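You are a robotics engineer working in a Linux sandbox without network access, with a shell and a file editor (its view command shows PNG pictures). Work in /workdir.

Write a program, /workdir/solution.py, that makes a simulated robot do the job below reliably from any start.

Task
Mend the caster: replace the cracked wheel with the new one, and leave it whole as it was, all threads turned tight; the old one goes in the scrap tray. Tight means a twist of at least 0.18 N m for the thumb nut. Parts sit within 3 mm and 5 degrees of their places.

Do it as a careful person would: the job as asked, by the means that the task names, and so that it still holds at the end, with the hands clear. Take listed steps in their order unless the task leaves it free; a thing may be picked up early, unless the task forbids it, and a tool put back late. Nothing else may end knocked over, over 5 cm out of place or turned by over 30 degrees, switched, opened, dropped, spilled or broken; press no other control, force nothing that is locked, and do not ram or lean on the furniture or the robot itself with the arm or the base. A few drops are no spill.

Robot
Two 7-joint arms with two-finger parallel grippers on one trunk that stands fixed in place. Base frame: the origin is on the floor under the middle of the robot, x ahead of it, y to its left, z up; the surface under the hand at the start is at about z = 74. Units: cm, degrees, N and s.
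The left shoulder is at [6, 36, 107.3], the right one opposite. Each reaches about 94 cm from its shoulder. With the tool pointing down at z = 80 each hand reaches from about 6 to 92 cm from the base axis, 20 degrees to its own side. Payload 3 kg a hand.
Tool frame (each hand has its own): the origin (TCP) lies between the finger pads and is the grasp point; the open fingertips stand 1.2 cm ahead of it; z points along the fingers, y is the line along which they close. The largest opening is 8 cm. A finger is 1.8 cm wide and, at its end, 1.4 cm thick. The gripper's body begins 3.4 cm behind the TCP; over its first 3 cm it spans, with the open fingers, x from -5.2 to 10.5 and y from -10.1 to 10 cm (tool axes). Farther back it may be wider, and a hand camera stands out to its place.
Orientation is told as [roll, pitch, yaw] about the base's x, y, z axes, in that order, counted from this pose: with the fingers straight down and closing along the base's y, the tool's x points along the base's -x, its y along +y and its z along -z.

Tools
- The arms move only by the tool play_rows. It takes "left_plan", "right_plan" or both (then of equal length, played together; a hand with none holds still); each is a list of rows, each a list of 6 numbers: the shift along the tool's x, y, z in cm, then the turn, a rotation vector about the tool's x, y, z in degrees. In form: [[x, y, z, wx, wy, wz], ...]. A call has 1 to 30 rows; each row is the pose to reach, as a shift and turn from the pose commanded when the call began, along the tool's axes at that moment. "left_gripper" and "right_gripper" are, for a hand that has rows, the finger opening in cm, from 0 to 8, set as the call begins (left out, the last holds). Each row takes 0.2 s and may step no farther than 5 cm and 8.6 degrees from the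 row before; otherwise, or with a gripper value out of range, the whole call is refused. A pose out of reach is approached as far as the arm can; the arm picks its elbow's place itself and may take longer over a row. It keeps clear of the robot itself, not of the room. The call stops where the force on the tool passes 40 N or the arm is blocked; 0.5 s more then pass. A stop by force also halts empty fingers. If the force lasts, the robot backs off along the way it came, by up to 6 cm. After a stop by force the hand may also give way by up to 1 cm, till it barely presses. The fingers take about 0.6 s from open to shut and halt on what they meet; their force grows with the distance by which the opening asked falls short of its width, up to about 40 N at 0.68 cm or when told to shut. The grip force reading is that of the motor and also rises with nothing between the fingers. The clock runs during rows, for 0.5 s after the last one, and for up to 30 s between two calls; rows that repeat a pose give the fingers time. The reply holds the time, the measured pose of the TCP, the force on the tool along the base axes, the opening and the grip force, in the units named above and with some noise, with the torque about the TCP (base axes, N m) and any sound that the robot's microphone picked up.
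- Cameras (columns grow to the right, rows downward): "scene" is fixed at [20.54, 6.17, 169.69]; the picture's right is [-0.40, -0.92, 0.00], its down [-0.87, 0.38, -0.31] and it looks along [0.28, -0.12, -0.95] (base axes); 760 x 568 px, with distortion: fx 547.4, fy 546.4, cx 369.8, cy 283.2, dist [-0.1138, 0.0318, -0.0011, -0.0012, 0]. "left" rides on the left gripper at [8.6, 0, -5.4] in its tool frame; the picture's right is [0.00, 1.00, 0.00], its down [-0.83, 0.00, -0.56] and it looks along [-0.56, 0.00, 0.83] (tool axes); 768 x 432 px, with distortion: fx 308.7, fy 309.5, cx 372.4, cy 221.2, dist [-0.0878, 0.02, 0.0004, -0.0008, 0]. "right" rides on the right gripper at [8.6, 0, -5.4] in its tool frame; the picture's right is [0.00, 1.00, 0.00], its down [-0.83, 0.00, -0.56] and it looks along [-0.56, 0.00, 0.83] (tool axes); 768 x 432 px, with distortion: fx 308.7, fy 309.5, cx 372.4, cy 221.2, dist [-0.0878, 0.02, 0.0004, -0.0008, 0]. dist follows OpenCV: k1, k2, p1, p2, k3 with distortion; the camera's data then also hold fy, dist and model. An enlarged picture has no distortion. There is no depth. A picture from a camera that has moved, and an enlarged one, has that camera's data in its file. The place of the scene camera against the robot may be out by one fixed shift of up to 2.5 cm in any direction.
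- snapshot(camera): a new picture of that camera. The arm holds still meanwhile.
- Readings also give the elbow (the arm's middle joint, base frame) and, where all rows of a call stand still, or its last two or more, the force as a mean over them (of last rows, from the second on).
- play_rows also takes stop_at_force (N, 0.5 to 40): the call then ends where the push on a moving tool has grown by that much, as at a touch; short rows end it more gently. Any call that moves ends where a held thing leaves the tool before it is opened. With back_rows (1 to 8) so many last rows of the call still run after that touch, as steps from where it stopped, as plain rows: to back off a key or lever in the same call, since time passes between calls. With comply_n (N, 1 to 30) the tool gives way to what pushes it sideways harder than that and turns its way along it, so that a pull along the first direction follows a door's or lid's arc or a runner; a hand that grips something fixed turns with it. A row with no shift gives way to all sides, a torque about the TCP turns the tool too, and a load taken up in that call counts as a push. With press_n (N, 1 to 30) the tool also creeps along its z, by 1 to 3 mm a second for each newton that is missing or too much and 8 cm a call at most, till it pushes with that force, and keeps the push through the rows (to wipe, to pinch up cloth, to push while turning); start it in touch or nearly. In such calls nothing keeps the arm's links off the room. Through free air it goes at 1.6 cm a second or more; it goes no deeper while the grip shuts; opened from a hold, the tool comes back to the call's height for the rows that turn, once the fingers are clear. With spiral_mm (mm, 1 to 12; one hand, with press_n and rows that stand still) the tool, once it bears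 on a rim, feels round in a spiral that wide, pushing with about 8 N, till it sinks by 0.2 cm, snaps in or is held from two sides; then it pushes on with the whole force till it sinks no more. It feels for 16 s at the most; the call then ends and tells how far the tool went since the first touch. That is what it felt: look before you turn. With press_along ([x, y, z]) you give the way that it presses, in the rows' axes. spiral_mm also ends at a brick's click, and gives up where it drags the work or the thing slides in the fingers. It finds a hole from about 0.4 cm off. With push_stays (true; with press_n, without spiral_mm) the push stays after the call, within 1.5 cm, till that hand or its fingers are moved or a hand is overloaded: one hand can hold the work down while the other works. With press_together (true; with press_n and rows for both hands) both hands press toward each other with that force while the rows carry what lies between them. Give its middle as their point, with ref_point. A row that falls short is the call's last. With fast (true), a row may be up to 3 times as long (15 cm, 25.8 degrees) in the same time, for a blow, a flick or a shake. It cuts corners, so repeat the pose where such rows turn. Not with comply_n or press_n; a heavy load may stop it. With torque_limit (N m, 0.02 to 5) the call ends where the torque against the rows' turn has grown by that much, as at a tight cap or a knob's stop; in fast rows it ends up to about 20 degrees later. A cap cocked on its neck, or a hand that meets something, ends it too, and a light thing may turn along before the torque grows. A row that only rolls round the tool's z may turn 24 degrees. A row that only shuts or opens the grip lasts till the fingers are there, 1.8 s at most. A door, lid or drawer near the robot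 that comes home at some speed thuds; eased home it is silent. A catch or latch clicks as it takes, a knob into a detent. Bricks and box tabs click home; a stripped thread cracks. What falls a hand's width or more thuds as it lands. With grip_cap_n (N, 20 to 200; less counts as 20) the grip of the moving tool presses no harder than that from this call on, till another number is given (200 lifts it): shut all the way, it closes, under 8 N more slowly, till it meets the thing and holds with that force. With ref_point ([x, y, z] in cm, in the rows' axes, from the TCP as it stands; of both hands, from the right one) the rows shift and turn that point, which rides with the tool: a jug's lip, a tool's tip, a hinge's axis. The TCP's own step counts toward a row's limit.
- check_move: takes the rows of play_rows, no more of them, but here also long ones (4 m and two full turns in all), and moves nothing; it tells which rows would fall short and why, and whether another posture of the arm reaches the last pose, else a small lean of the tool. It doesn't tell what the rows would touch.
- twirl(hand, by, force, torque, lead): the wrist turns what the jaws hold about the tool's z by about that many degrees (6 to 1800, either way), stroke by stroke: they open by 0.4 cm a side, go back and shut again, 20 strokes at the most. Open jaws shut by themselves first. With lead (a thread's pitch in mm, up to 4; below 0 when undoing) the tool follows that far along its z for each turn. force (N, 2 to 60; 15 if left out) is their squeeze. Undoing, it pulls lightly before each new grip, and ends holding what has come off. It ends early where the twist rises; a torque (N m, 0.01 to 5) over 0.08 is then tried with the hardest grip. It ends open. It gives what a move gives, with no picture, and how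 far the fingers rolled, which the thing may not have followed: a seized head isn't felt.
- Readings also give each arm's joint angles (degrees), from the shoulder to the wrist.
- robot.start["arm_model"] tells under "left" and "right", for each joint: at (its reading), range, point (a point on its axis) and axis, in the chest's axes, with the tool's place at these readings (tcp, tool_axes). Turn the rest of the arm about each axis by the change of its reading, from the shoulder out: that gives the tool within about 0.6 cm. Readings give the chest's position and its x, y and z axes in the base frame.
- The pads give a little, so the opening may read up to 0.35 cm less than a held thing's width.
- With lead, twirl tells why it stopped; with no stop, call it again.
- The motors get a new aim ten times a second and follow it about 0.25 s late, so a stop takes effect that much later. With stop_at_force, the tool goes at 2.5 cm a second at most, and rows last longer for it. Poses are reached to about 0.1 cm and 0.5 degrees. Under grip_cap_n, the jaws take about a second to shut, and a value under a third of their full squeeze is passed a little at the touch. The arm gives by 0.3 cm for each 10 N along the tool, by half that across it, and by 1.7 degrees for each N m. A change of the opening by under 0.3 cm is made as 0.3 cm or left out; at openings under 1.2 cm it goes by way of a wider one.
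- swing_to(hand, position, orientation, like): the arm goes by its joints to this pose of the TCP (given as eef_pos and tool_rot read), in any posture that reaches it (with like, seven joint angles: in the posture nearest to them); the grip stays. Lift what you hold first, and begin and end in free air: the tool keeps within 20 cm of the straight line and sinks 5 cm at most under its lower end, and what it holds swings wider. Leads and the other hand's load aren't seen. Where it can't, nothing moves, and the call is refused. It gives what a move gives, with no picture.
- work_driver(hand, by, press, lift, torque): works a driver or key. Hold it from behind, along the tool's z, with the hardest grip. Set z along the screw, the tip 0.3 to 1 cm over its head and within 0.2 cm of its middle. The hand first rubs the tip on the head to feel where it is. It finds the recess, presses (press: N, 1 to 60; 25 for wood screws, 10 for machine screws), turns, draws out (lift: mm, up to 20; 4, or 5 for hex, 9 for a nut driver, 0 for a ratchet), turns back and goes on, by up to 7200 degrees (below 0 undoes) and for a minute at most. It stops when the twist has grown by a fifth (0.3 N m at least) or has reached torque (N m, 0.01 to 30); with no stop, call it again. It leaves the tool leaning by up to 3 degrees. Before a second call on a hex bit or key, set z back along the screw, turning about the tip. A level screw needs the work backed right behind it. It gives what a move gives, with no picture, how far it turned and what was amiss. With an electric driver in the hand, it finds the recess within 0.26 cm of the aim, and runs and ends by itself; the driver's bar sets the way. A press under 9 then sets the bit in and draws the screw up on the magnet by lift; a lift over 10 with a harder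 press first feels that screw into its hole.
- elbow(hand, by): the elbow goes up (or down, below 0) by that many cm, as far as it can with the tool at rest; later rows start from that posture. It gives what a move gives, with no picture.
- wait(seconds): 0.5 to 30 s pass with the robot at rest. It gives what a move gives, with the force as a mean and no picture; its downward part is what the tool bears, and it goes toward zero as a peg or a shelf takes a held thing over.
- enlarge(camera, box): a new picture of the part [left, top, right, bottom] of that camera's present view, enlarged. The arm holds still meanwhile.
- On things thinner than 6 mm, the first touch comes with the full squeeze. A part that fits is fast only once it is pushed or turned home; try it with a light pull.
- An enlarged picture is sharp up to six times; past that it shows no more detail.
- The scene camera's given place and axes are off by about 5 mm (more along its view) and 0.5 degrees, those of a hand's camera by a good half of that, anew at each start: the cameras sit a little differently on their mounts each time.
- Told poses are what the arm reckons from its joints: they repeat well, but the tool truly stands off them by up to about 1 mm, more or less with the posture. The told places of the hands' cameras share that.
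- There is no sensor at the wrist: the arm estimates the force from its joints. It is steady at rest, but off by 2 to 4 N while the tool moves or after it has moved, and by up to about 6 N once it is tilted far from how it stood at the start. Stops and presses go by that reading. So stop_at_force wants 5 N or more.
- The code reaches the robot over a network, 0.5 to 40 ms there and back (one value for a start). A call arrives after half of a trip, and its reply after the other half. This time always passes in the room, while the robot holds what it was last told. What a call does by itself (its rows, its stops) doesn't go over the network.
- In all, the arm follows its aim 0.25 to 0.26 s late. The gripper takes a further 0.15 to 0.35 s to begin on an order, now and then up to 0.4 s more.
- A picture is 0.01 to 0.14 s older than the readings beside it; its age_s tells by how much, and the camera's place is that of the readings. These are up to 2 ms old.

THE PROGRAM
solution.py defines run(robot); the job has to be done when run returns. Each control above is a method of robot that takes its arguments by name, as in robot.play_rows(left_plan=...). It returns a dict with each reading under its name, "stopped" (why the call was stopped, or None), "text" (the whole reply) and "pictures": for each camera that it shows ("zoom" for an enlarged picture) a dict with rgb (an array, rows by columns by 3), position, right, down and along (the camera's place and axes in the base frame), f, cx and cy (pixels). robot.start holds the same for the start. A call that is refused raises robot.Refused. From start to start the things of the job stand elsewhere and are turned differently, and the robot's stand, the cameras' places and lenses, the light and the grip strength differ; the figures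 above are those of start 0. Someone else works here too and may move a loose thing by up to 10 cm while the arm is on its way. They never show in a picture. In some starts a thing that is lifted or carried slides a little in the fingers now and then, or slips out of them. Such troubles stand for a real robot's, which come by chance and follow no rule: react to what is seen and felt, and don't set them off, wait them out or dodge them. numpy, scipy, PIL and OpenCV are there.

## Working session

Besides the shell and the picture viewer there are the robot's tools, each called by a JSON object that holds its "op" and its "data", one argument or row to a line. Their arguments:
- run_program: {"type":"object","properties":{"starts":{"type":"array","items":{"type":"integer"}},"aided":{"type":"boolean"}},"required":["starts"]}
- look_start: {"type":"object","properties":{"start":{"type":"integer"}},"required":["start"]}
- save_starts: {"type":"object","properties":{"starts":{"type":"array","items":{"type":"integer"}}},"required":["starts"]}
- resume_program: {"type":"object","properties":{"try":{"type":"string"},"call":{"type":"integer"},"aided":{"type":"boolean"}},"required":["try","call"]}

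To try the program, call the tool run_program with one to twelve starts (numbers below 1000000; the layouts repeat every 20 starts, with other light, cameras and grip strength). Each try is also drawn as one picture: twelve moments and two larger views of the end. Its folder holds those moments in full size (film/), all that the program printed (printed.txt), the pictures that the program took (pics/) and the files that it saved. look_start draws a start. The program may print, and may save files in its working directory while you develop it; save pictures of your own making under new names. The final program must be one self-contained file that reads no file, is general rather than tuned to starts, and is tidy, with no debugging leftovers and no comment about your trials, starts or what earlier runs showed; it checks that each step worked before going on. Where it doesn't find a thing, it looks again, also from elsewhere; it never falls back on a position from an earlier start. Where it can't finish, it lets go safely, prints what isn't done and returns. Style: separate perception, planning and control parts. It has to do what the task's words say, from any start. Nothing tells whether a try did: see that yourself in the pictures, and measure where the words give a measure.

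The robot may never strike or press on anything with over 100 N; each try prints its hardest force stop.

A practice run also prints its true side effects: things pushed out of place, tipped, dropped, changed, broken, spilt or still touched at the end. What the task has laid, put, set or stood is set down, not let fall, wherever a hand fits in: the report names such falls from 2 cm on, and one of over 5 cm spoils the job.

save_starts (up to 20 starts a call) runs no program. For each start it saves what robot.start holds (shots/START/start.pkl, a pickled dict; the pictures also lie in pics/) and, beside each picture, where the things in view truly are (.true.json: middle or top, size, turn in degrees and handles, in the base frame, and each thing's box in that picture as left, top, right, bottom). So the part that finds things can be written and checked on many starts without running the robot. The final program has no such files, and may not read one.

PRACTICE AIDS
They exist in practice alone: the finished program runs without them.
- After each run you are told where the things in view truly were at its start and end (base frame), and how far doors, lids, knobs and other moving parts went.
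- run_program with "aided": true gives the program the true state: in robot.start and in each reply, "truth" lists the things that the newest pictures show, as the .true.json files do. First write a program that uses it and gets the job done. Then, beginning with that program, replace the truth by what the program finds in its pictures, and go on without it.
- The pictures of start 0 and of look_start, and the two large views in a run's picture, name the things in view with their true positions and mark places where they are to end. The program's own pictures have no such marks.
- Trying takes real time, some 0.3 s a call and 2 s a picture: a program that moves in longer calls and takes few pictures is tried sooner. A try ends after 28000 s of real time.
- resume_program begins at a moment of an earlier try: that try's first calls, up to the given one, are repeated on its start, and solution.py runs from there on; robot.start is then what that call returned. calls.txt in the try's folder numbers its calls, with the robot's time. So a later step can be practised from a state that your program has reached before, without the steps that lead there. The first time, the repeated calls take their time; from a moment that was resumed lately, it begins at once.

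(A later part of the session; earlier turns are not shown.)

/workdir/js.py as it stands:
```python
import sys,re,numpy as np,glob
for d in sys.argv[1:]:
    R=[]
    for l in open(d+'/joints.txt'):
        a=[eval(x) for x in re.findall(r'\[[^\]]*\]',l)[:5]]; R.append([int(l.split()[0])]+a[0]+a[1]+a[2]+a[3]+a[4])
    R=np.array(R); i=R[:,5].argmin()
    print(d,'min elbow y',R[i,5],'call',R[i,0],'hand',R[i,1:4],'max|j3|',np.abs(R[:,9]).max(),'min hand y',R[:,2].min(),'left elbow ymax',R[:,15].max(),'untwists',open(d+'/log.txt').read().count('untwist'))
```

{"op": "run_program", "data": {
  "starts": [142,147,146,148]
}}

```text
start 142: the program ran to its end; ended at 729 s after 234 calls; force stops 0; side effects: none; picture: runs/041_start142/film.png
truly, at the start (base frame, cm): caster vise middle [56.3, 0.1, 79.0], turned -107.0 degrees; new wheel middle [62.7, -20.1, 75.8], turned 173.0 degrees; side plate middle [53.2, -3.7, 81.8], turned -107.0 degrees; thumb nut middle [52.8, -5.1, 83.0], turned -107.0 degrees; cracked wheel middle [52.8, -5.1, 80.2], turned -107.0 degrees; scrap tray top [53.4, 18.7, 75.3], turned -13.0 degrees; scrap tray middle [53.4, 18.7, 76.0], turned -13.0 degrees; caster work board middle [56.0, 7.1, 74.4], turned -90.0 degrees; caster leaflet middle [87.7, 15.7, 87.3], turned -94.0 degrees
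truly, at the end (base frame, cm): caster vise middle [56.3, 0.0, 79.0], turned -107.0 degrees; new wheel middle [52.8, -5.2, 80.2], turned -179.0 degrees; side plate middle [53.2, -3.8, 81.8], turned -107.0 degrees; thumb nut middle [52.7, -5.2, 83.0], turned -154.0 degrees; cracked wheel middle [53.4, 18.4, 76.2], turned -91.0 degrees; scrap tray top [53.4, 18.7, 75.3], turned -13.0 degrees
Done: find the caster, the tray and the new wheel.
Done: take off the thumb nut.
Done: take off the side plate.
Done: put the cracked wheel in the tray.
Done: fit the new wheel.
Done: fit the side plate.
Done: fit and tighten the thumb nut.

start 147: the program ran to its end; ended at 739 s after 224 calls; force stops 0; side effects: none; picture: runs/041_start147/film.png
truly, at the start (base frame, cm): caster vise middle [41.0, -4.2, 79.0], turned -146.0 degrees; new wheel middle [57.1, -16.5, 75.8], turned 64.0 degrees; side plate middle [36.2, -5.2, 81.8], turned -146.0 degrees; thumb nut middle [34.9, -6.0, 83.0], turned -146.0 degrees; cracked wheel middle [35.0, -6.0, 80.2], turned -146.0 degrees; scrap tray top [35.6, 19.8, 75.3], turned -90.0 degrees; scrap tray middle [35.6, 19.8, 76.0], turned -90.0 degrees; caster work board middle [44.5, -5.2, 74.4], turned -90.0 degrees; caster leaflet middle [80.3, 4.7, 87.3], turned -94.0 degrees
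truly, at the end (base frame, cm): caster vise middle [40.9, -4.3, 79.0], turned -147.0 degrees; new wheel middle [34.7, -6.0, 80.2], turned 81.0 degrees; side plate middle [36.0, -5.2, 81.8], turned -147.0 degrees; thumb nut middle [34.8, -6.1, 83.0], turned -128.0 degrees; cracked wheel middle [35.7, 19.7, 76.2], turned -98.0 degrees; scrap tray top [35.6, 19.8, 75.3], turned -90.0 degrees; caster work board middle [44.5, -5.2, 74.4], turned -90.0 degrees
Done: find the caster, the tray and the new wheel.
Done: take off the thumb nut.
Done: take off the side plate.
Done: put the cracked wheel in the tray.
Done: fit the new wheel.
Done: fit the side plate.
Done: fit and tighten the thumb nut.

start 146: the program ran to its end; ended at 1080 s after 400 calls; force stops 0; side effects: none; picture: runs/041_start146/film.png
truly, at the start (base frame, cm): caster vise middle [73.1, -3.3, 79.0], turned -46.0 degrees; new wheel middle [75.4, -28.7, 75.8], turned -122.0 degrees; side plate middle [74.9, -7.9, 81.8], turned -46.0 degrees; thumb nut middle [75.9, -9.0, 83.0], turned -46.0 degrees; cracked wheel middle [75.9, -8.9, 80.2], turned -46.0 degrees; scrap tray top [65.9, 25.7, 75.3], turned -90.0 degrees; scrap tray middle [65.9, 25.7, 76.0], turned -90.0 degrees; caster work board middle [74.9, 0.7, 74.4], turned -90.0 degrees
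truly, at the end (base frame, cm): caster vise middle [73.1, -3.3, 79.0], turned -46.0 degrees; new wheel middle [75.9, -9.0, 80.2], turned -47.0 degrees; side plate middle [75.0, -7.9, 81.8], turned -46.0 degrees; thumb nut middle [75.9, -9.0, 83.0], turned -125.0 degrees; cracked wheel middle [65.8, 25.9, 76.2], turned -133.0 degrees; scrap tray top [65.9, 25.7, 75.3], turned -90.0 degrees
Done: find the caster, the tray and the new wheel.
Done: take off the thumb nut.
Done: take off the side plate.
Done: put the cracked wheel in the tray.
Trouble: the new wheel did not come up with the hand.
Done: fit the new wheel.
Done: fit the side plate.
Trouble: the thumb nut did not come up with the hand.
Trouble: the right arm stopped: stopped in row 9 (right hand): the held thing left the tool; the commanded pose is now the measured one.
Trouble: the thumb nut did not come up with the hand.
Done: fit and tighten the thumb nut.

start 148: the program ran to its end; ended at 692 s after 213 calls; force stops 0; side effects: none; picture: runs/041_start148/film.png
truly, at the start (base frame, cm): caster vise middle [65.8, -18.3, 79.0], turned -91.0 degrees; new wheel middle [74.3, -31.3, 75.8], turned -146.0 degrees; side plate middle [63.9, -22.8, 81.8], turned -91.0 degrees; thumb nut middle [63.8, -24.3, 83.0], turned -91.0 degrees; cracked wheel middle [63.8, -24.3, 80.2], turned -91.0 degrees; scrap tray top [65.0, 4.0, 75.3], turned -53.0 degrees; scrap tray middle [65.0, 4.0, 76.0], turned -53.0 degrees; caster work board middle [65.3, -10.2, 74.4], turned -89.0 degrees
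truly, at the end (base frame, cm): caster vise middle [65.8, -18.4, 79.0], turned -91.0 degrees; new wheel middle [63.8, -24.4, 80.2], turned -82.0 degrees; side plate middle [63.8, -23.0, 81.8], turned -90.0 degrees; thumb nut middle [63.8, -24.4, 83.0], turned -139.0 degrees; cracked wheel middle [65.1, 3.9, 76.2], turned -76.0 degrees; scrap tray top [65.0, 4.0, 75.3], turned -53.0 degrees
Done: find the caster, the tray and the new wheel.
Done: take off the thumb nut.
Done: take off the side plate.
Done: put the cracked wheel in the tray.
Done: fit the new wheel.
Done: fit the side plate.
Done: fit and tighten the thumb nut.
```

```bash
cd /workdir; grep -h -E "keep_low" runs/041_start14[26]/log.txt | sed 's/keep_low.*-> \[P.*)\]//' | cut -c1-260; grep -h -E "gap_to_seat|feel_round|fit_caster" runs/041*/log.txt | sed 's/fit_caster.*->/fit_caster/' | cut -c1-100 | paste - - - | column -t -s$'\t' | cut -c1-250; python3 js.py runs/041*; grep -n "Trouble" -B3 runs/041_start146/log.txt | cut -c1-220
```

```text
[71]      [85.8, 85.8, 85.8, 85.8, 85.8, 85.8, 85.8, 85.8, 85.8, 85.8, 85.8, 81.4, 81.4, 81.4, 81.4, 81.4, 81.4, 81.4, 81.4, 81.4, 81.4, 81.4, 81.4, 81.4, 81.4, 81.4, 81.4]
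[91]      [85.8, 85.8, 85.8, 85.8, 85.8, 85.8, 85.8, 85.8, 81.4, 81.4]
[111]      [85.7, 85.7, 85.7, 85.7, 85.7, 85.7, 85.7, 85.7, 85.7, 81.2, 81.2, 81.2, 81.2, 81.2, 81.2, 81.2, 81.2, 81.2, 81.2, 81.2, 81.2]
[136]      [85.7, 85.7, 85.7, 85.7, 85.7, 85.7, 85.7, 85.7, 85.7, 85.7]
[159]      [85.6, 85.6, 85.6, 85.6, 85.6, 85.6, 85.6, 85.6, 85.6]
[182]      [85.7, 85.7, 85.6, 85.6, 85.6, 85.6, 85.6, 85.6]
[74]      [86.1, 86.1, 86.1, 86.1, 86.1, 86.1, 86.1, 86.1, 86.1, 81.7, 81.7, 81.7, 81.7, 81.7, 81.7, 81.7, 81.7]
[94]      [85.7, 85.7, 85.7, 85.7, 85.7, 85.7, 81.3, 81.3, 81.3]
[115]      [85.6, 85.6, 85.6, 85.6, 85.6, 85.6, 85.6, 85.6, 85.6, 85.6, 85.6, 85.6, 85.6, 85.6, 85.6, 85.6, 85.6, 85.6, 85.6, 85.6, 85.6, 81.2, 81.2, 81.2, 81.2, 81.2, 81.2, 81.2]
[157]      [85.7, 81.2, 81.2, 81.2, 81.2, 81.2, 81.2, 81.2, 81.2, 81.2]
[207]      [85.6, 85.6, 85.6, 85.6, 85.6, 85.6, 85.6, 85.6, 85.6, 85.6, 85.6, 85.6, 85.6, 85.6, 85.6, 85.6, 85.6]
[232]      [85.6, 85.6, 85.6, 85.6, 85.6, 85.6, 85.6, 85.6]
[280]      [85.7, 85.7, 85.7, 85.7, 85.7, 85.7, 85.6, 85.6, 85.6, 85.6, 85.6, 85.6, 85.6, 85.6]
[306]      [85.9, 81.5, 81.5, 81.5, 81.5, 81.5, 81.5, 81.5, 81.5, 81.5, 81.5, 81.5, 81.5, 81.5, 81.5]
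[350]      [85.7, 85.7, 85.7, 85.7, 85.7, 85.7, 85.7, 85.7, 85.7, 85.7, 85.7, 85.7, 85.7, 85.6, 85.6, 85.6, 85.6, 85.6]
runs/041_start142 min elbow y -40.11 call 234.0 hand [ 47.94 -28.01 112.03] max|j3| 64.3 min hand y -30.24 left elbow ymax 34.7 untwists 3
runs/041_start146 min elbow y -40.02 call 311.0 hand [ 73.33 -21.39  84.28] max|j3| 42.8 min hand y -32.35 left elbow ymax 35.61 untwists 1
runs/041_start147 min elbow y -45.01 call 44.0 hand [34.89 -6.05 97.09] max|j3| 141.7 min hand y -28.03 left elbow ymax 35.71 untwists 2
runs/041_start148 min elbow y -45.8 call 67.0 hand [ 63.74 -24.34  85.66] max|j3| 54.2 min hand y -39.72 left elbow ymax 37.4 untwists 2
99-[181]     set_jaws right 0 -> None | at P([ 75.3  -28.58  76.3 ] y54.9 t0.3) F[-0.8, -1.7, 2.6] w4.44 g40.0 None  
100-[182] !! stopped in row 14 (right hand): the held thing left the tool; the commanded pose is now the measured one [] [75.29, -28.6, 81.63]
101-[182]     lift  -> False | at P([ 75.29 -28.6   81.63] y54.9 t0.3) F[0.5, -2.0, 0.8] w2.4 g0.1 stopped in row 14 (right hand): the held thing left the tool; the comm  
102:[182] ## Trouble: the new wheel did not come up with the hand. 657 15
--
164-[254]     set_jaws right 0 -> None | at P([ 70.36 -18.36  76.26] y74.6 t0.2) F[-0.9, -0.5, 2.2] w2.58 g39.7 None  
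165-[255] !! stopped in row 16 (right hand): the held thing left the tool; the commanded pose is now the measured one [] [70.33, -18.31, 82.21]
166-[255]     lift  -> False | at P([ 70.33 -18.31  82.21] y74.6 t0.3) F[-3.3, -0.1, 2.1] w1.59 g0.1 stopped in row 16 (right hand): the held thing left the tool; the comm  
167:[255] ## Trouble: the thumb nut did not come up with the hand. 845 23
--
186-[280]     plan_carry right P([ 69.67 -18.51  85.72] y68.8 t0.0) P([ 75.88 -15.44  85.58] y132.7 t0.4) -> [] 
187-[280]     keep_low [P([ 69.67 -18.51  85.72] y68.8 t0.0), P([ 69.67 -18.51  85.72] y68.8 t0.0), P([ 70.36 -18.17  85.7 ] y75.9 t0.0), P([ 71.05 -17.83  85.69] y83.0 t0.1), P([ 71.74 -17.49  85.67] y90.1 t0.1), P([ 72
188-[281] !! stopped in row 9 (right hand): the held thing left the tool; the commanded pose is now the measured one ['heard: thud'] [74.1, -16.4, 85.59]
189:[281] ## Trouble: the right arm stopped: stopped in row 9 (right hand): the held thing left the tool; the commanded pose is now the measured one. 895 26
--
216-[324]     set_jaws right 0 -> None | at P([ 73.32 -21.25  76.33] y71.9 t0.1) F[-1.8, 0.7, -0.2] w2.52 g39.3 None  
217-[325] !! stopped in row 14 (right hand): the held thing left the tool; the commanded pose is now the measured one [] [73.27, -21.25, 81.67]
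218-[325]     lift  -> False | at P([ 73.27 -21.25  81.67] y72.0 t0.2) F[-0.8, 0.7, -0.4] w0.0 g30.9 stopped in row 14 (right hand): the held thing left the tool; the comm  
219:[325] ## Trouble: the thumb nut did not come up with the hand. 995 30bash: column: command not found
```

```bash
cd /workdir && grep -h -E "gap_to_seat|feel_round|fit_caster" runs/041*/log.txt | sed 's/fit_caster.*->/fit_caster/; s/feel_round.*/feel_round/' | cut -c1-80; sed -n 189,216p runs/041_start146/log.txt | cut -c1-200
```

```text
[128]     fit_caster Fit(P([52.76 -5.22 75.04] y-106.9 t0.0) s0.86) 
[142]     gap_to_seat  -> -0.01 
[151]     fit_caster Fit(P([52.75 -5.24 75.04] y-106.8 t0.0) s0.87) 
[165]     gap_to_seat  -> -0.03 
[174]     fit_caster Fit(P([52.83 -5.28 75.04] y-106.3 t0.0) s0.85) 
[187]     gap_to_seat  -> 0.01 
[176]     fit_caster Fit(P([75.92 -9.   75.04] y-46.8 t0.0) s0.85) 
[199]     fit_caster Fit(P([75.92 -8.99 75.04] y-46.8 t0.0) s0.87) 
[213]     gap_to_seat  -> -0.03 
[224]     fit_caster Fit(P([75.93 -9.   75.04] y-47.2 t0.0) s0.80) 
[238]     gap_to_seat  -> -0.05 
[249]     fit_caster Fit(P([75.96 -8.98 75.04] y-47.2 t0.0) s0.81) 
[272]     fit_caster Fit(P([75.94 -9.01 75.04] y-47.3 t0.0) s0.83) 
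[298]     fit_caster Fit(P([75.95 -8.99 75.04] y-47.3 t0.0) s0.83) 
[319]     fit_caster Fit(P([75.94 -9.01 75.04] y-47.1 t0.0) s0.81) 
[342]     fit_caster Fit(P([75.94 -9.   75.04] y-47.2 t0.0) s0.81) 
[355]     gap_to_seat  -> 0.04 
[132]     fit_caster Fit(P([34.75 -6.06 75.05] y-147.1 t0.0) s0.86) 
[147]     gap_to_seat  -> -0.00 
[156]     fit_caster Fit(P([34.76 -6.04 75.05] y-147.6 t0.0) s0.88) 
[171]     gap_to_seat  -> -0.06 
[180]     fit_caster Fit(P([34.77 -6.05 75.05] y-147.3 t0.0) s0.81) 
[193]     gap_to_seat  -> -0.02 
[127]     fit_caster Fit(P([ 63.87 -24.3   74.99] y-90.9 t0.0) s0.88) 
[141]     gap_to_seat  -> 0.02 
[150]     fit_caster Fit(P([ 63.85 -24.36  74.99] y-90.6 t0.0) s0.85) 
[163]     gap_to_seat  -> 1.62 
[164]     feel_round
[165]     gap_to_seat  -> -0.16 
[174]     fit_caster Fit(P([ 63.86 -24.35  74.99] y-90.3 t0.0) s0.83) 
[187]     gap_to_seat  -> 0.02 
[281] ## Trouble: the right arm stopped: stopped in row 9 (right hand): the held thing left the tool; the commanded pose is now the measured one. 895 26
[282]     set_jaws right 3.80 -> None | at P([ 74.09 -16.37  85.61] y114.0 t0.0) F[-4.0, -0.5, 0.8] w3.81 g0.0 None  
[283]     lift  -> True | at P([ 74.09 -16.39  86.66] y114.0 t0.0) F[-1.5, -1.0, 0.5] w3.81 g0.1 None  
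[283] > locate thumb nut right
[285]     looks_like V60 thumb nut Fit(P([76.13 -9.21 81.99] y-36.5 t0.0) s0.34) -> False [-0.49  0.03  0.52]
[285] > search thumb nut right
[291]     find_tray V61 -> P([65.62 25.5  75.04] y0.0 t0.0) 
[291]     find_vise V61 -> [71.41 -2.25 75.04] 
[292]     fit_vise V62 [71.41 -2.25 75.04] -> Fit(P([75.62 -8.86 75.04] y-46.7 t0.0) s0.72) 
[292]     find_spots V61 thumb nut -> [[ 72.25 -16.5   75.04]] 
[295]     looks_like V63 thumb nut Fit(P([ 72.74 -16.8   74.88] y14.4 t0.0) s0.80) -> True [-0.37  0.21  1.16]
[298]     fit_caster V64 P([75.62 -8.86 75.04] y-46.7 t0.0) [new wheel, side plate] -> Fit(P([75.95 -8.99 75.04] y-47.3 t0.0) s0.83) 
[298] > pick thumb nut P([ 72.74 -16.8   74.88] y14.4 t0.0)
[302]     sink_to right P([ 72.74 -16.8   76.49] y59.4 t12.0) 9.00 -> True | at P([ 72.76 -16.77  76.52] y59.4 t12.0) F[-2.3, -1.1, 3.6] w4.59 g0.2 None  
[303]     set_jaws right 0 -> None | at P([ 72.77 -16.78  76.55] y59.4 t12.0) F[-1.8, -0.9, 2.7] w2.58 g40.1 None  
[305]     lift  -> True | at P([ 72.72 -16.79  85.88] y59.5 t12.0) F[-0.3, 0.6, 0.4] w2.58 g40.3 None  
[306] > set_down P([ 73.35 -21.35  76.68] y132.7 t12.0)
[306]     plan_carry right P([ 72.74 -16.8   85.88] y59.4 t12.0) P([ 73.35 -21.35  85.88] y132.7 t12.0) -> [] 
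[306]     keep_low [P([ 72.74 -16.8   85.88] y59.4 t12.0), P([ 72.74 -16.8   85.88] y59.4 t12.0), P([ 72.8  -17.21  85.88] y66.1 t12.0), P([ 72.85 -17.62  85.88] y72.7 t12.0), P([ 72.91 -18.04  85.88]
[309]     sink_to right P([ 73.35 -21.35  75.88] y132.7 t12.0) 7.00 -> False | at P([ 73.4  -21.35  76.6 ] y132.5 t12.1) F[-1.5, 0.2, 3.6] w2.58 g39.9 stopped in row 14 (right hand): the force on the 
[310]     set_jaws right 3.80 -> None | at P([ 73.4  -21.35  76.6 ] y132.5 t12.1) F[-1.1, 0.2, 3.8] w3.78 g0.1 None  
[312]     lift  -> True | at P([ 73.32 -21.31  86.69] y132.6 t12.1) F[-1.4, 0.4, 0.5] w3.78 g0.0 None  
[312] > locate thumb nut right
[316]     looks_like V65 thumb nut Fit(P([ 73.34 -21.3   74.88] y86.9 t0.0) s0.79) -> True [-0.42  0.21  1.17]
[319]     fit_caster V66 P([75.95 -8.99 75.04] y-47.3 t0.0) [new wheel, side plate] -> Fit(P([75.94 -9.01 75.04] y-47.1 t0.0) s0.81) 
[319] > pick thumb nut P([ 73.34 -21.3   74.88] y86.9 t0.0)
[323]     sink_to right P([ 73.34 -21.3   76.33] y71.9 t0.0) 9.00 -> True | at P([ 73.29 -21.25  76.33] y71.9 t0.1) F[-2.2, -0.2, 0.2] w4.59 g0.1 None  
[324]     set_jaws right 0 -> None | at P([ 73.32 -21.25  76.33] y71.9 t0.1) F[-1.8, 0.7, -0.2] w2.52 g39.3 None  
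```

```bash
cd /workdir; ls; cat build.sh; wc -l src/*; cat src/a_head.py src/b_models.py
```

```text
build.sh
dev.py
devlib.py
devlog.py
e1.py
e10.py
e11.py
e12.py
e13.py
e14.py
e2.py
e3.py
e4.py
e5.py
e6.py
e7.py
e8.py
e9.py
ed.py
fit1.py
fit2.py
fit3.py
fit4.py
fit5.py
js.py
lib0.py
lib1.py
mk.sh
mont.py
mshots.py
pics
runs
sets.py
setup64.py
shots
solution.py
src
src_v1
src_v2
src_v3
src_v4
st1.py
start0
stress.py
t1.py
t10.py
t11.py
t12.py
t13.py
t14.py
t15.py
t2.py
t3.py
t4.py
t5.py
t6.py
t7.py
t8.py
t9.py
tmp
vis0.py
vv.py
#!/bin/bash
cd /workdir; cat src/a_head.py src/b_models.py src/c_percept.py src/d_plan.py src/e_control.py src/f_job.py "$@" > solution.py; python3 -c "import ast;ast.parse(open('solution.py').read())"; wc -l solution.py
  101 src/a_head.py
  167 src/b_models.py
  425 src/c_percept.py
  220 src/d_plan.py
  150 src/e_control.py
  505 src/f_job.py
 1568 total
"""Mend the caster: swap its cracked wheel for the new one and tighten the thumb nut.

Lengths are in cm, angles in degrees. The file has five parts: geometry, models of the
things, perception, planning, control; the job itself comes last.
"""
from contextlib import suppress
from dataclasses import dataclass
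from itertools import islice, product, takewhile

import cv2
import numpy as np
from scipy.ndimage import gaussian_filter, map_coordinates
from scipy.optimize import least_squares
from scipy.sparse.csgraph import dijkstra
from scipy.spatial.transform import Rotation


class Trouble(Exception):
    """A try did not work; another one may."""


class Stuck(Exception):
    """The job cannot go on."""


# ======================================================================================
# Geometry
# ======================================================================================

UP = np.array([0.0, 0.0, 1.0])


def turn(x=0.0, y=0.0, z=0.0):
    """The rotation matrix of a rotation vector."""
    return Rotation.from_rotvec([x, y, z], degrees=True).as_matrix()


def turn_vector(rot):
    return Rotation.from_matrix(rot).as_rotvec(degrees=True)


def wrap(angle, period=360.0):
    return (angle + period / 2) % period - period / 2


def grid(spans, step):
    """Offsets on a regular grid that reaches each span to both sides."""
    axes = [step * np.arange(-round(span / step), round(span / step) + 1) for span in spans]
    return np.stack(np.meshgrid(*axes), -1).reshape(-1, len(spans))


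class Pose:
    """A place and an attitude. The hand's pose has z up along the hand, and x pointing
    away from the camera."""

    def __init__(self, pos, rot=None):
        self.pos = np.array(pos, float)
        self.rot = np.eye(3) if rot is None else rot

    @classmethod
    def at(cls, pos, yaw, pitch=0.0):
        return cls(pos, turn(z=yaw) @ turn(y=pitch))

    def __matmul__(self, other):
        return Pose(self.apply(other.pos), self.rot @ other.rot)

    def apply(self, points):
        return np.asarray(points, float) @ self.rot.T + self.pos

    def inverse(self):
        return Pose(-self.rot.T @ self.pos, self.rot.T)

    def raised(self, height):
        return Pose(self.pos + height * UP, self.rot)

    def at_least(self, z):
        return self.raised(max(0.0, z - self.pos[2]))

    def is_near(self, other, distance, angle):
        return (np.linalg.norm(self.pos - other.pos) <= distance
                and np.linalg.norm(turn_vector(self.rot.T @ other.rot)) <= angle)

    def nudged(self, change):
        return Pose(self.pos + change[:3], turn(*change[3:]) @ self.rot)

    @property
    def yaw(self):
        """The twist about the vertical, apart from any lean."""
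        rot = self.rot
        return np.degrees(np.arctan2(rot[1, 0] - rot[0, 1], rot[0, 0] + rot[1, 1]))

    @property
    def lean(self):
        """The turns about its own x and y that are left once the yaw is taken out."""
        return turn_vector(turn(z=-self.yaw) @ self.rot)[:2]

    @property
    def tilt(self):
        return np.degrees(np.arccos(np.clip(self.rot[2, 2], -1, 1)))


# ======================================================================================
# Models: edges are rows of a point and its tangent
# ======================================================================================

def arc(radius, z, count, x=0.0, start=0.0, end=360.0):
    a = np.radians(start + (np.arange(count) + 0.5) / count * (end - start))
    return np.c_[x + radius * np.cos(a), radius * np.sin(a), np.full(count, z),
                 -np.sin(a), np.cos(a), np.zeros(count)]


def polyline(corners, z, spacing):
    """Edges along the straight lines through these (x, y) corners."""
    rows = []
    for start, end in zip(corners[:-1], corners[1:]):
        start, span = np.array([*start, z]), np.append(np.subtract(end, start), 0.0)
        count = max(1, round(np.linalg.norm(span) / spacing))
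        along = (np.arange(count)[:, None] + 0.5) / count
        rows.append(np.c_[start + along * span, np.tile(span / np.linalg.norm(span), (count, 1))])
    return np.vstack(rows)


def rectangle(x0, x1, y0, y1, z, spacing):
    return polyline([(x0, y0), (x1, y0), (x1, y1), (x0, y1), (x0, y0)], z, spacing)


def dodecagon(radius, z, spacing):
    a = np.radians(np.arange(13) * 30.0)
    return polyline(radius * np.c_[np.cos(a), np.sin(a)], z, spacing)


def tongue(length, z, spacing):
    """The rounded end and the two sides of a fork plate."""
    return np.vstack([arc(1.39, z, round(4.4 / spacing), start=-90, end=90),
                      polyline([(0, 1.39), (-length, 1.39)], z, spacing),
                      polyline([(0, -1.39), (-length, -1.39)], z, spacing)])


def placed(edges, pose):
    return np.c_[pose.apply(edges[:, :3]), edges[:, 3:] @ pose.rot.T]


@dataclass(frozen=True)
class Colour:
    """Lightness, greenness and warmth against the board's, and how much each may vary."""
    mean: tuple
    spread: tuple


@dataclass(frozen=True, eq=False)
class Part:
    """A loose part. Its frame lies in its underside, on the axis of the axle's hole."""
    name: str
    edges: np.ndarray  # crisp edges of the top face
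    under: np.ndarray  # those of the underside; None if it is like the top
    bodies: tuple      # points that span its convex body, then any that stick out of its underside
    skin: np.ndarray   # points that show its colour
    colour: Colour
    box: tuple         # x from, x to, y from, y to, z from, z to
    grip: tuple        # where the TCP goes
    seat: float        # height of the underside over the board when it is in the caster
    period: float      # it looks the same after this turn; 0 if it is round

    @property
    def width(self):
        return self.box[3] - self.box[2]

    @property
    def length(self):
        return self.box[1] - self.box[0]

    @property
    def height(self):
        return self.box[5]

    @property
    def hull(self):
        return np.vstack(self.bodies)

    @property
    def middle(self):
        return np.array([(self.box[0] + self.box[1]) / 2, 0.0, 0.0])

    @property
    def centre(self):
        return self.middle + self.height / 2 * UP

    @property
    def under_edges(self):
        return placed(self.edges, Pose(self.height * UP, turn(x=180))) if self.under is None else self.under

    def attitudes(self, step):
        """Attitudes about step apart that cover all the ways in which it can lie."""
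        return [turn(z=towards) @ turn(y=tilt) @ turn(z=spin)
                for tilt in np.arange(0, 96 if self.under is None else 181, step)
                for towards in np.arange(0, 360, step / max(np.sin(np.radians(tilt)), 0.01))
                for spin in np.arange(0, max(self.period, 1), step)]


def rings(count, *rims):
    """Points on circles, each given by its radius and height."""
    return np.vstack([arc(radius, z, count, start=-180 / count, end=360 - 180 / count)[:, :3] for radius, z in rims])


WHEEL = dict(edges=np.vstack([arc(1.3, 1.9, 48), arc(0.65, 1.9, 24)]), under=None,
             bodies=(rings(24, (1.9, 0), (2.33, 0.4), (2.33, 1.5), (1.9, 1.9)),), skin=rings(24, (1.7, 1.75)),
             box=(-2.25, 2.25, -2.25, 2.25, 0, 1.9), grip=(0, 0, 1.4), seat=4.4, period=0)
NEW_WHEEL = Part("new wheel", colour=Colour((-1.3, -0.1, 0.05), (0.45, 0.1, 0.16)), **WHEEL)
OLD_WHEEL = Part("cracked wheel", colour=Colour((-0.4, -0.11, 0.55), (0.5, 0.07, 0.18)), **WHEEL)
PLATE = Part("side plate",
             edges=np.vstack([tongue(4.35, 0.9, 0.2), polyline([(-4.35, -1.39), (-4.35, 1.39)], 0.9, 0.2),
                              arc(0.355, 0.9, 16), arc(0.3, 0.9, 16, x=-3.6)]), under=None,
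             bodies=(np.vstack([rings(24, (1.39, 0), (1.39, 0.9)), *product([-4.35], [-1.39, 1.39], [0, 0.9])]),),
             skin=rings(24, (0.9, 0.9)) - (1.8, 0, 0), colour=Colour((-0.1, 0.03, 0.55), (0.7, 0.06, 0.22)),
             box=(-4.35, 1.39, -1.39, 1.39, 0, 0.9), grip=(-1.5, 0, 1.4), seat=6.4, period=360)
NUT = Part("thumb nut",
           edges=np.vstack([dodecagon(1.2, 1.6, 0.2), dodecagon(1.35, 1.49, 0.2),
                            dodecagon(0.438, 1.6, 0.11), dodecagon(0.334, 1.495, 0.09)]),
           under=np.vstack([dodecagon(1.35, 0.53, 0.2), arc(0.82, 0, 36), arc(0.438, 0, 24), arc(0.334, 0.105, 24)]),
           bodies=(rings(12, (1.35, 0.53), (1.35, 1.49), (1.2, 1.6)), rings(24, (0.85, 0), (0.85, 0.5))),
           skin=rings(24, (0.8, 1.6)), colour=Colour((-0.3, 0.2, 1.15), (0.8, 0.12, 0.4)),
           box=(-1.3, 1.3, -1.3, 1.3, 0, 1.6), grip=(0, 0, 1.45), seat=7.3, period=30)
THREAD_PITCH_MM = 1.0
THREAD_LENGTH = 0.6  # how far the nut goes down from its first turn to its seat


def thread_angle(length):
    """The turn that moves the nut so far along its thread."""
    return 360 * max(length, 0.0) / (THREAD_PITCH_MM / 10)


# The caster's frame lies on the board under the axle, with x pointing away from the vise.
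STUD_TIP = 8.2
STUD = arc(0.2, STUD_TIP, 20)
DOWEL = arc(0.14, 7.0, 12, x=-3.6)
STEP = polyline([(-4.3, 1.39), (-2.86, 1.39), (-2.86, -1.39), (-4.3, -1.39)], 6.33, 0.2)
LOWER_FORK = tongue(2.6, 4.3, 0.25)
VISE_COLOUR = Colour((-0.45, -0.09, -0.47), (0.6, 0.08, 0.15))
VISE_MIDDLE = np.array([-7.7, 0.7, 0.0])
VISE_OUTLINE = np.vstack([
    rectangle(-10.8, -4.7, -2.58, 2.58, 7.8, 0.4), LOWER_FORK[::2],
    rectangle(-13.5, -1.9, -6.05, 7.55, 0.5, 0.9), polyline([(-12.3, 9.25), (-4.7, 9.25)], 3.6, 0.6)])
VISE_BOXES = (
    (-13.5, -1.9, -6.1, 7.6, 0, 0.8), (-11.2, -5.2, -4.5, 4.5, 0, 5.7), (-11.2, -5.2, -4.5, 7.1, 0, 2.0),
    (-10.8, -4.4, -2.6, 2.6, 0, 7.8), (-9.6, -6.7, 4.4, 7.1, 0, 5.8), (-12.3, -4.7, 8.9, 9.6, 0, 4.0),
    (-8.9, -7.7, 7.0, 10.0, 0, 4.2), (-4.5, 1.4, -1.4, 1.4, 0, 7.3), (-0.4, 0.4, -0.4, 0.4, 0, STUD_TIP))


def caster_edges(fitted):
    """What shows of the open caster with these parts in it."""
    if PLATE in fitted:
        return np.vstack([STUD, DOWEL, placed(PLATE.edges, Pose(PLATE.seat * UP))])
    return np.vstack([STUD, DOWEL, STEP, arc(1.3, NEW_WHEEL.seat + NEW_WHEEL.height, 32) if fitted else LOWER_FORK])


BOARD_Z = 74.9  # roughly; the true height is measured
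BOARD_HALF = np.array([17.5, 45.0])
TRAY_HALF, TRAY_RIM, TRAY_FLOOR = 6.0, 2.2, 0.4

SHOULDER = np.array([6.0, 36.0])  # the left one
WRIST_OFFSET = 45.0               # the middle of the wrist's range is turned inward by this
FINGERTIP = 1.2
CAMERA_IN_HAND = np.array([-8.6, 0.0, 5.4])
WRIST_IN_HAND = np.array([0.0, 0.0, 21.0])
HAND_BOXES = ((-2.2, 2.2, -10.1, 10.1, 3.4, 10), (2, 5.2, -2, 2, 4.4, 8.5), (-10.8, -2, -2.2, 2.2, 4.8, 8.5),
              (-5.5, 5.5, -5.5, 5.5, 9, 25))
```

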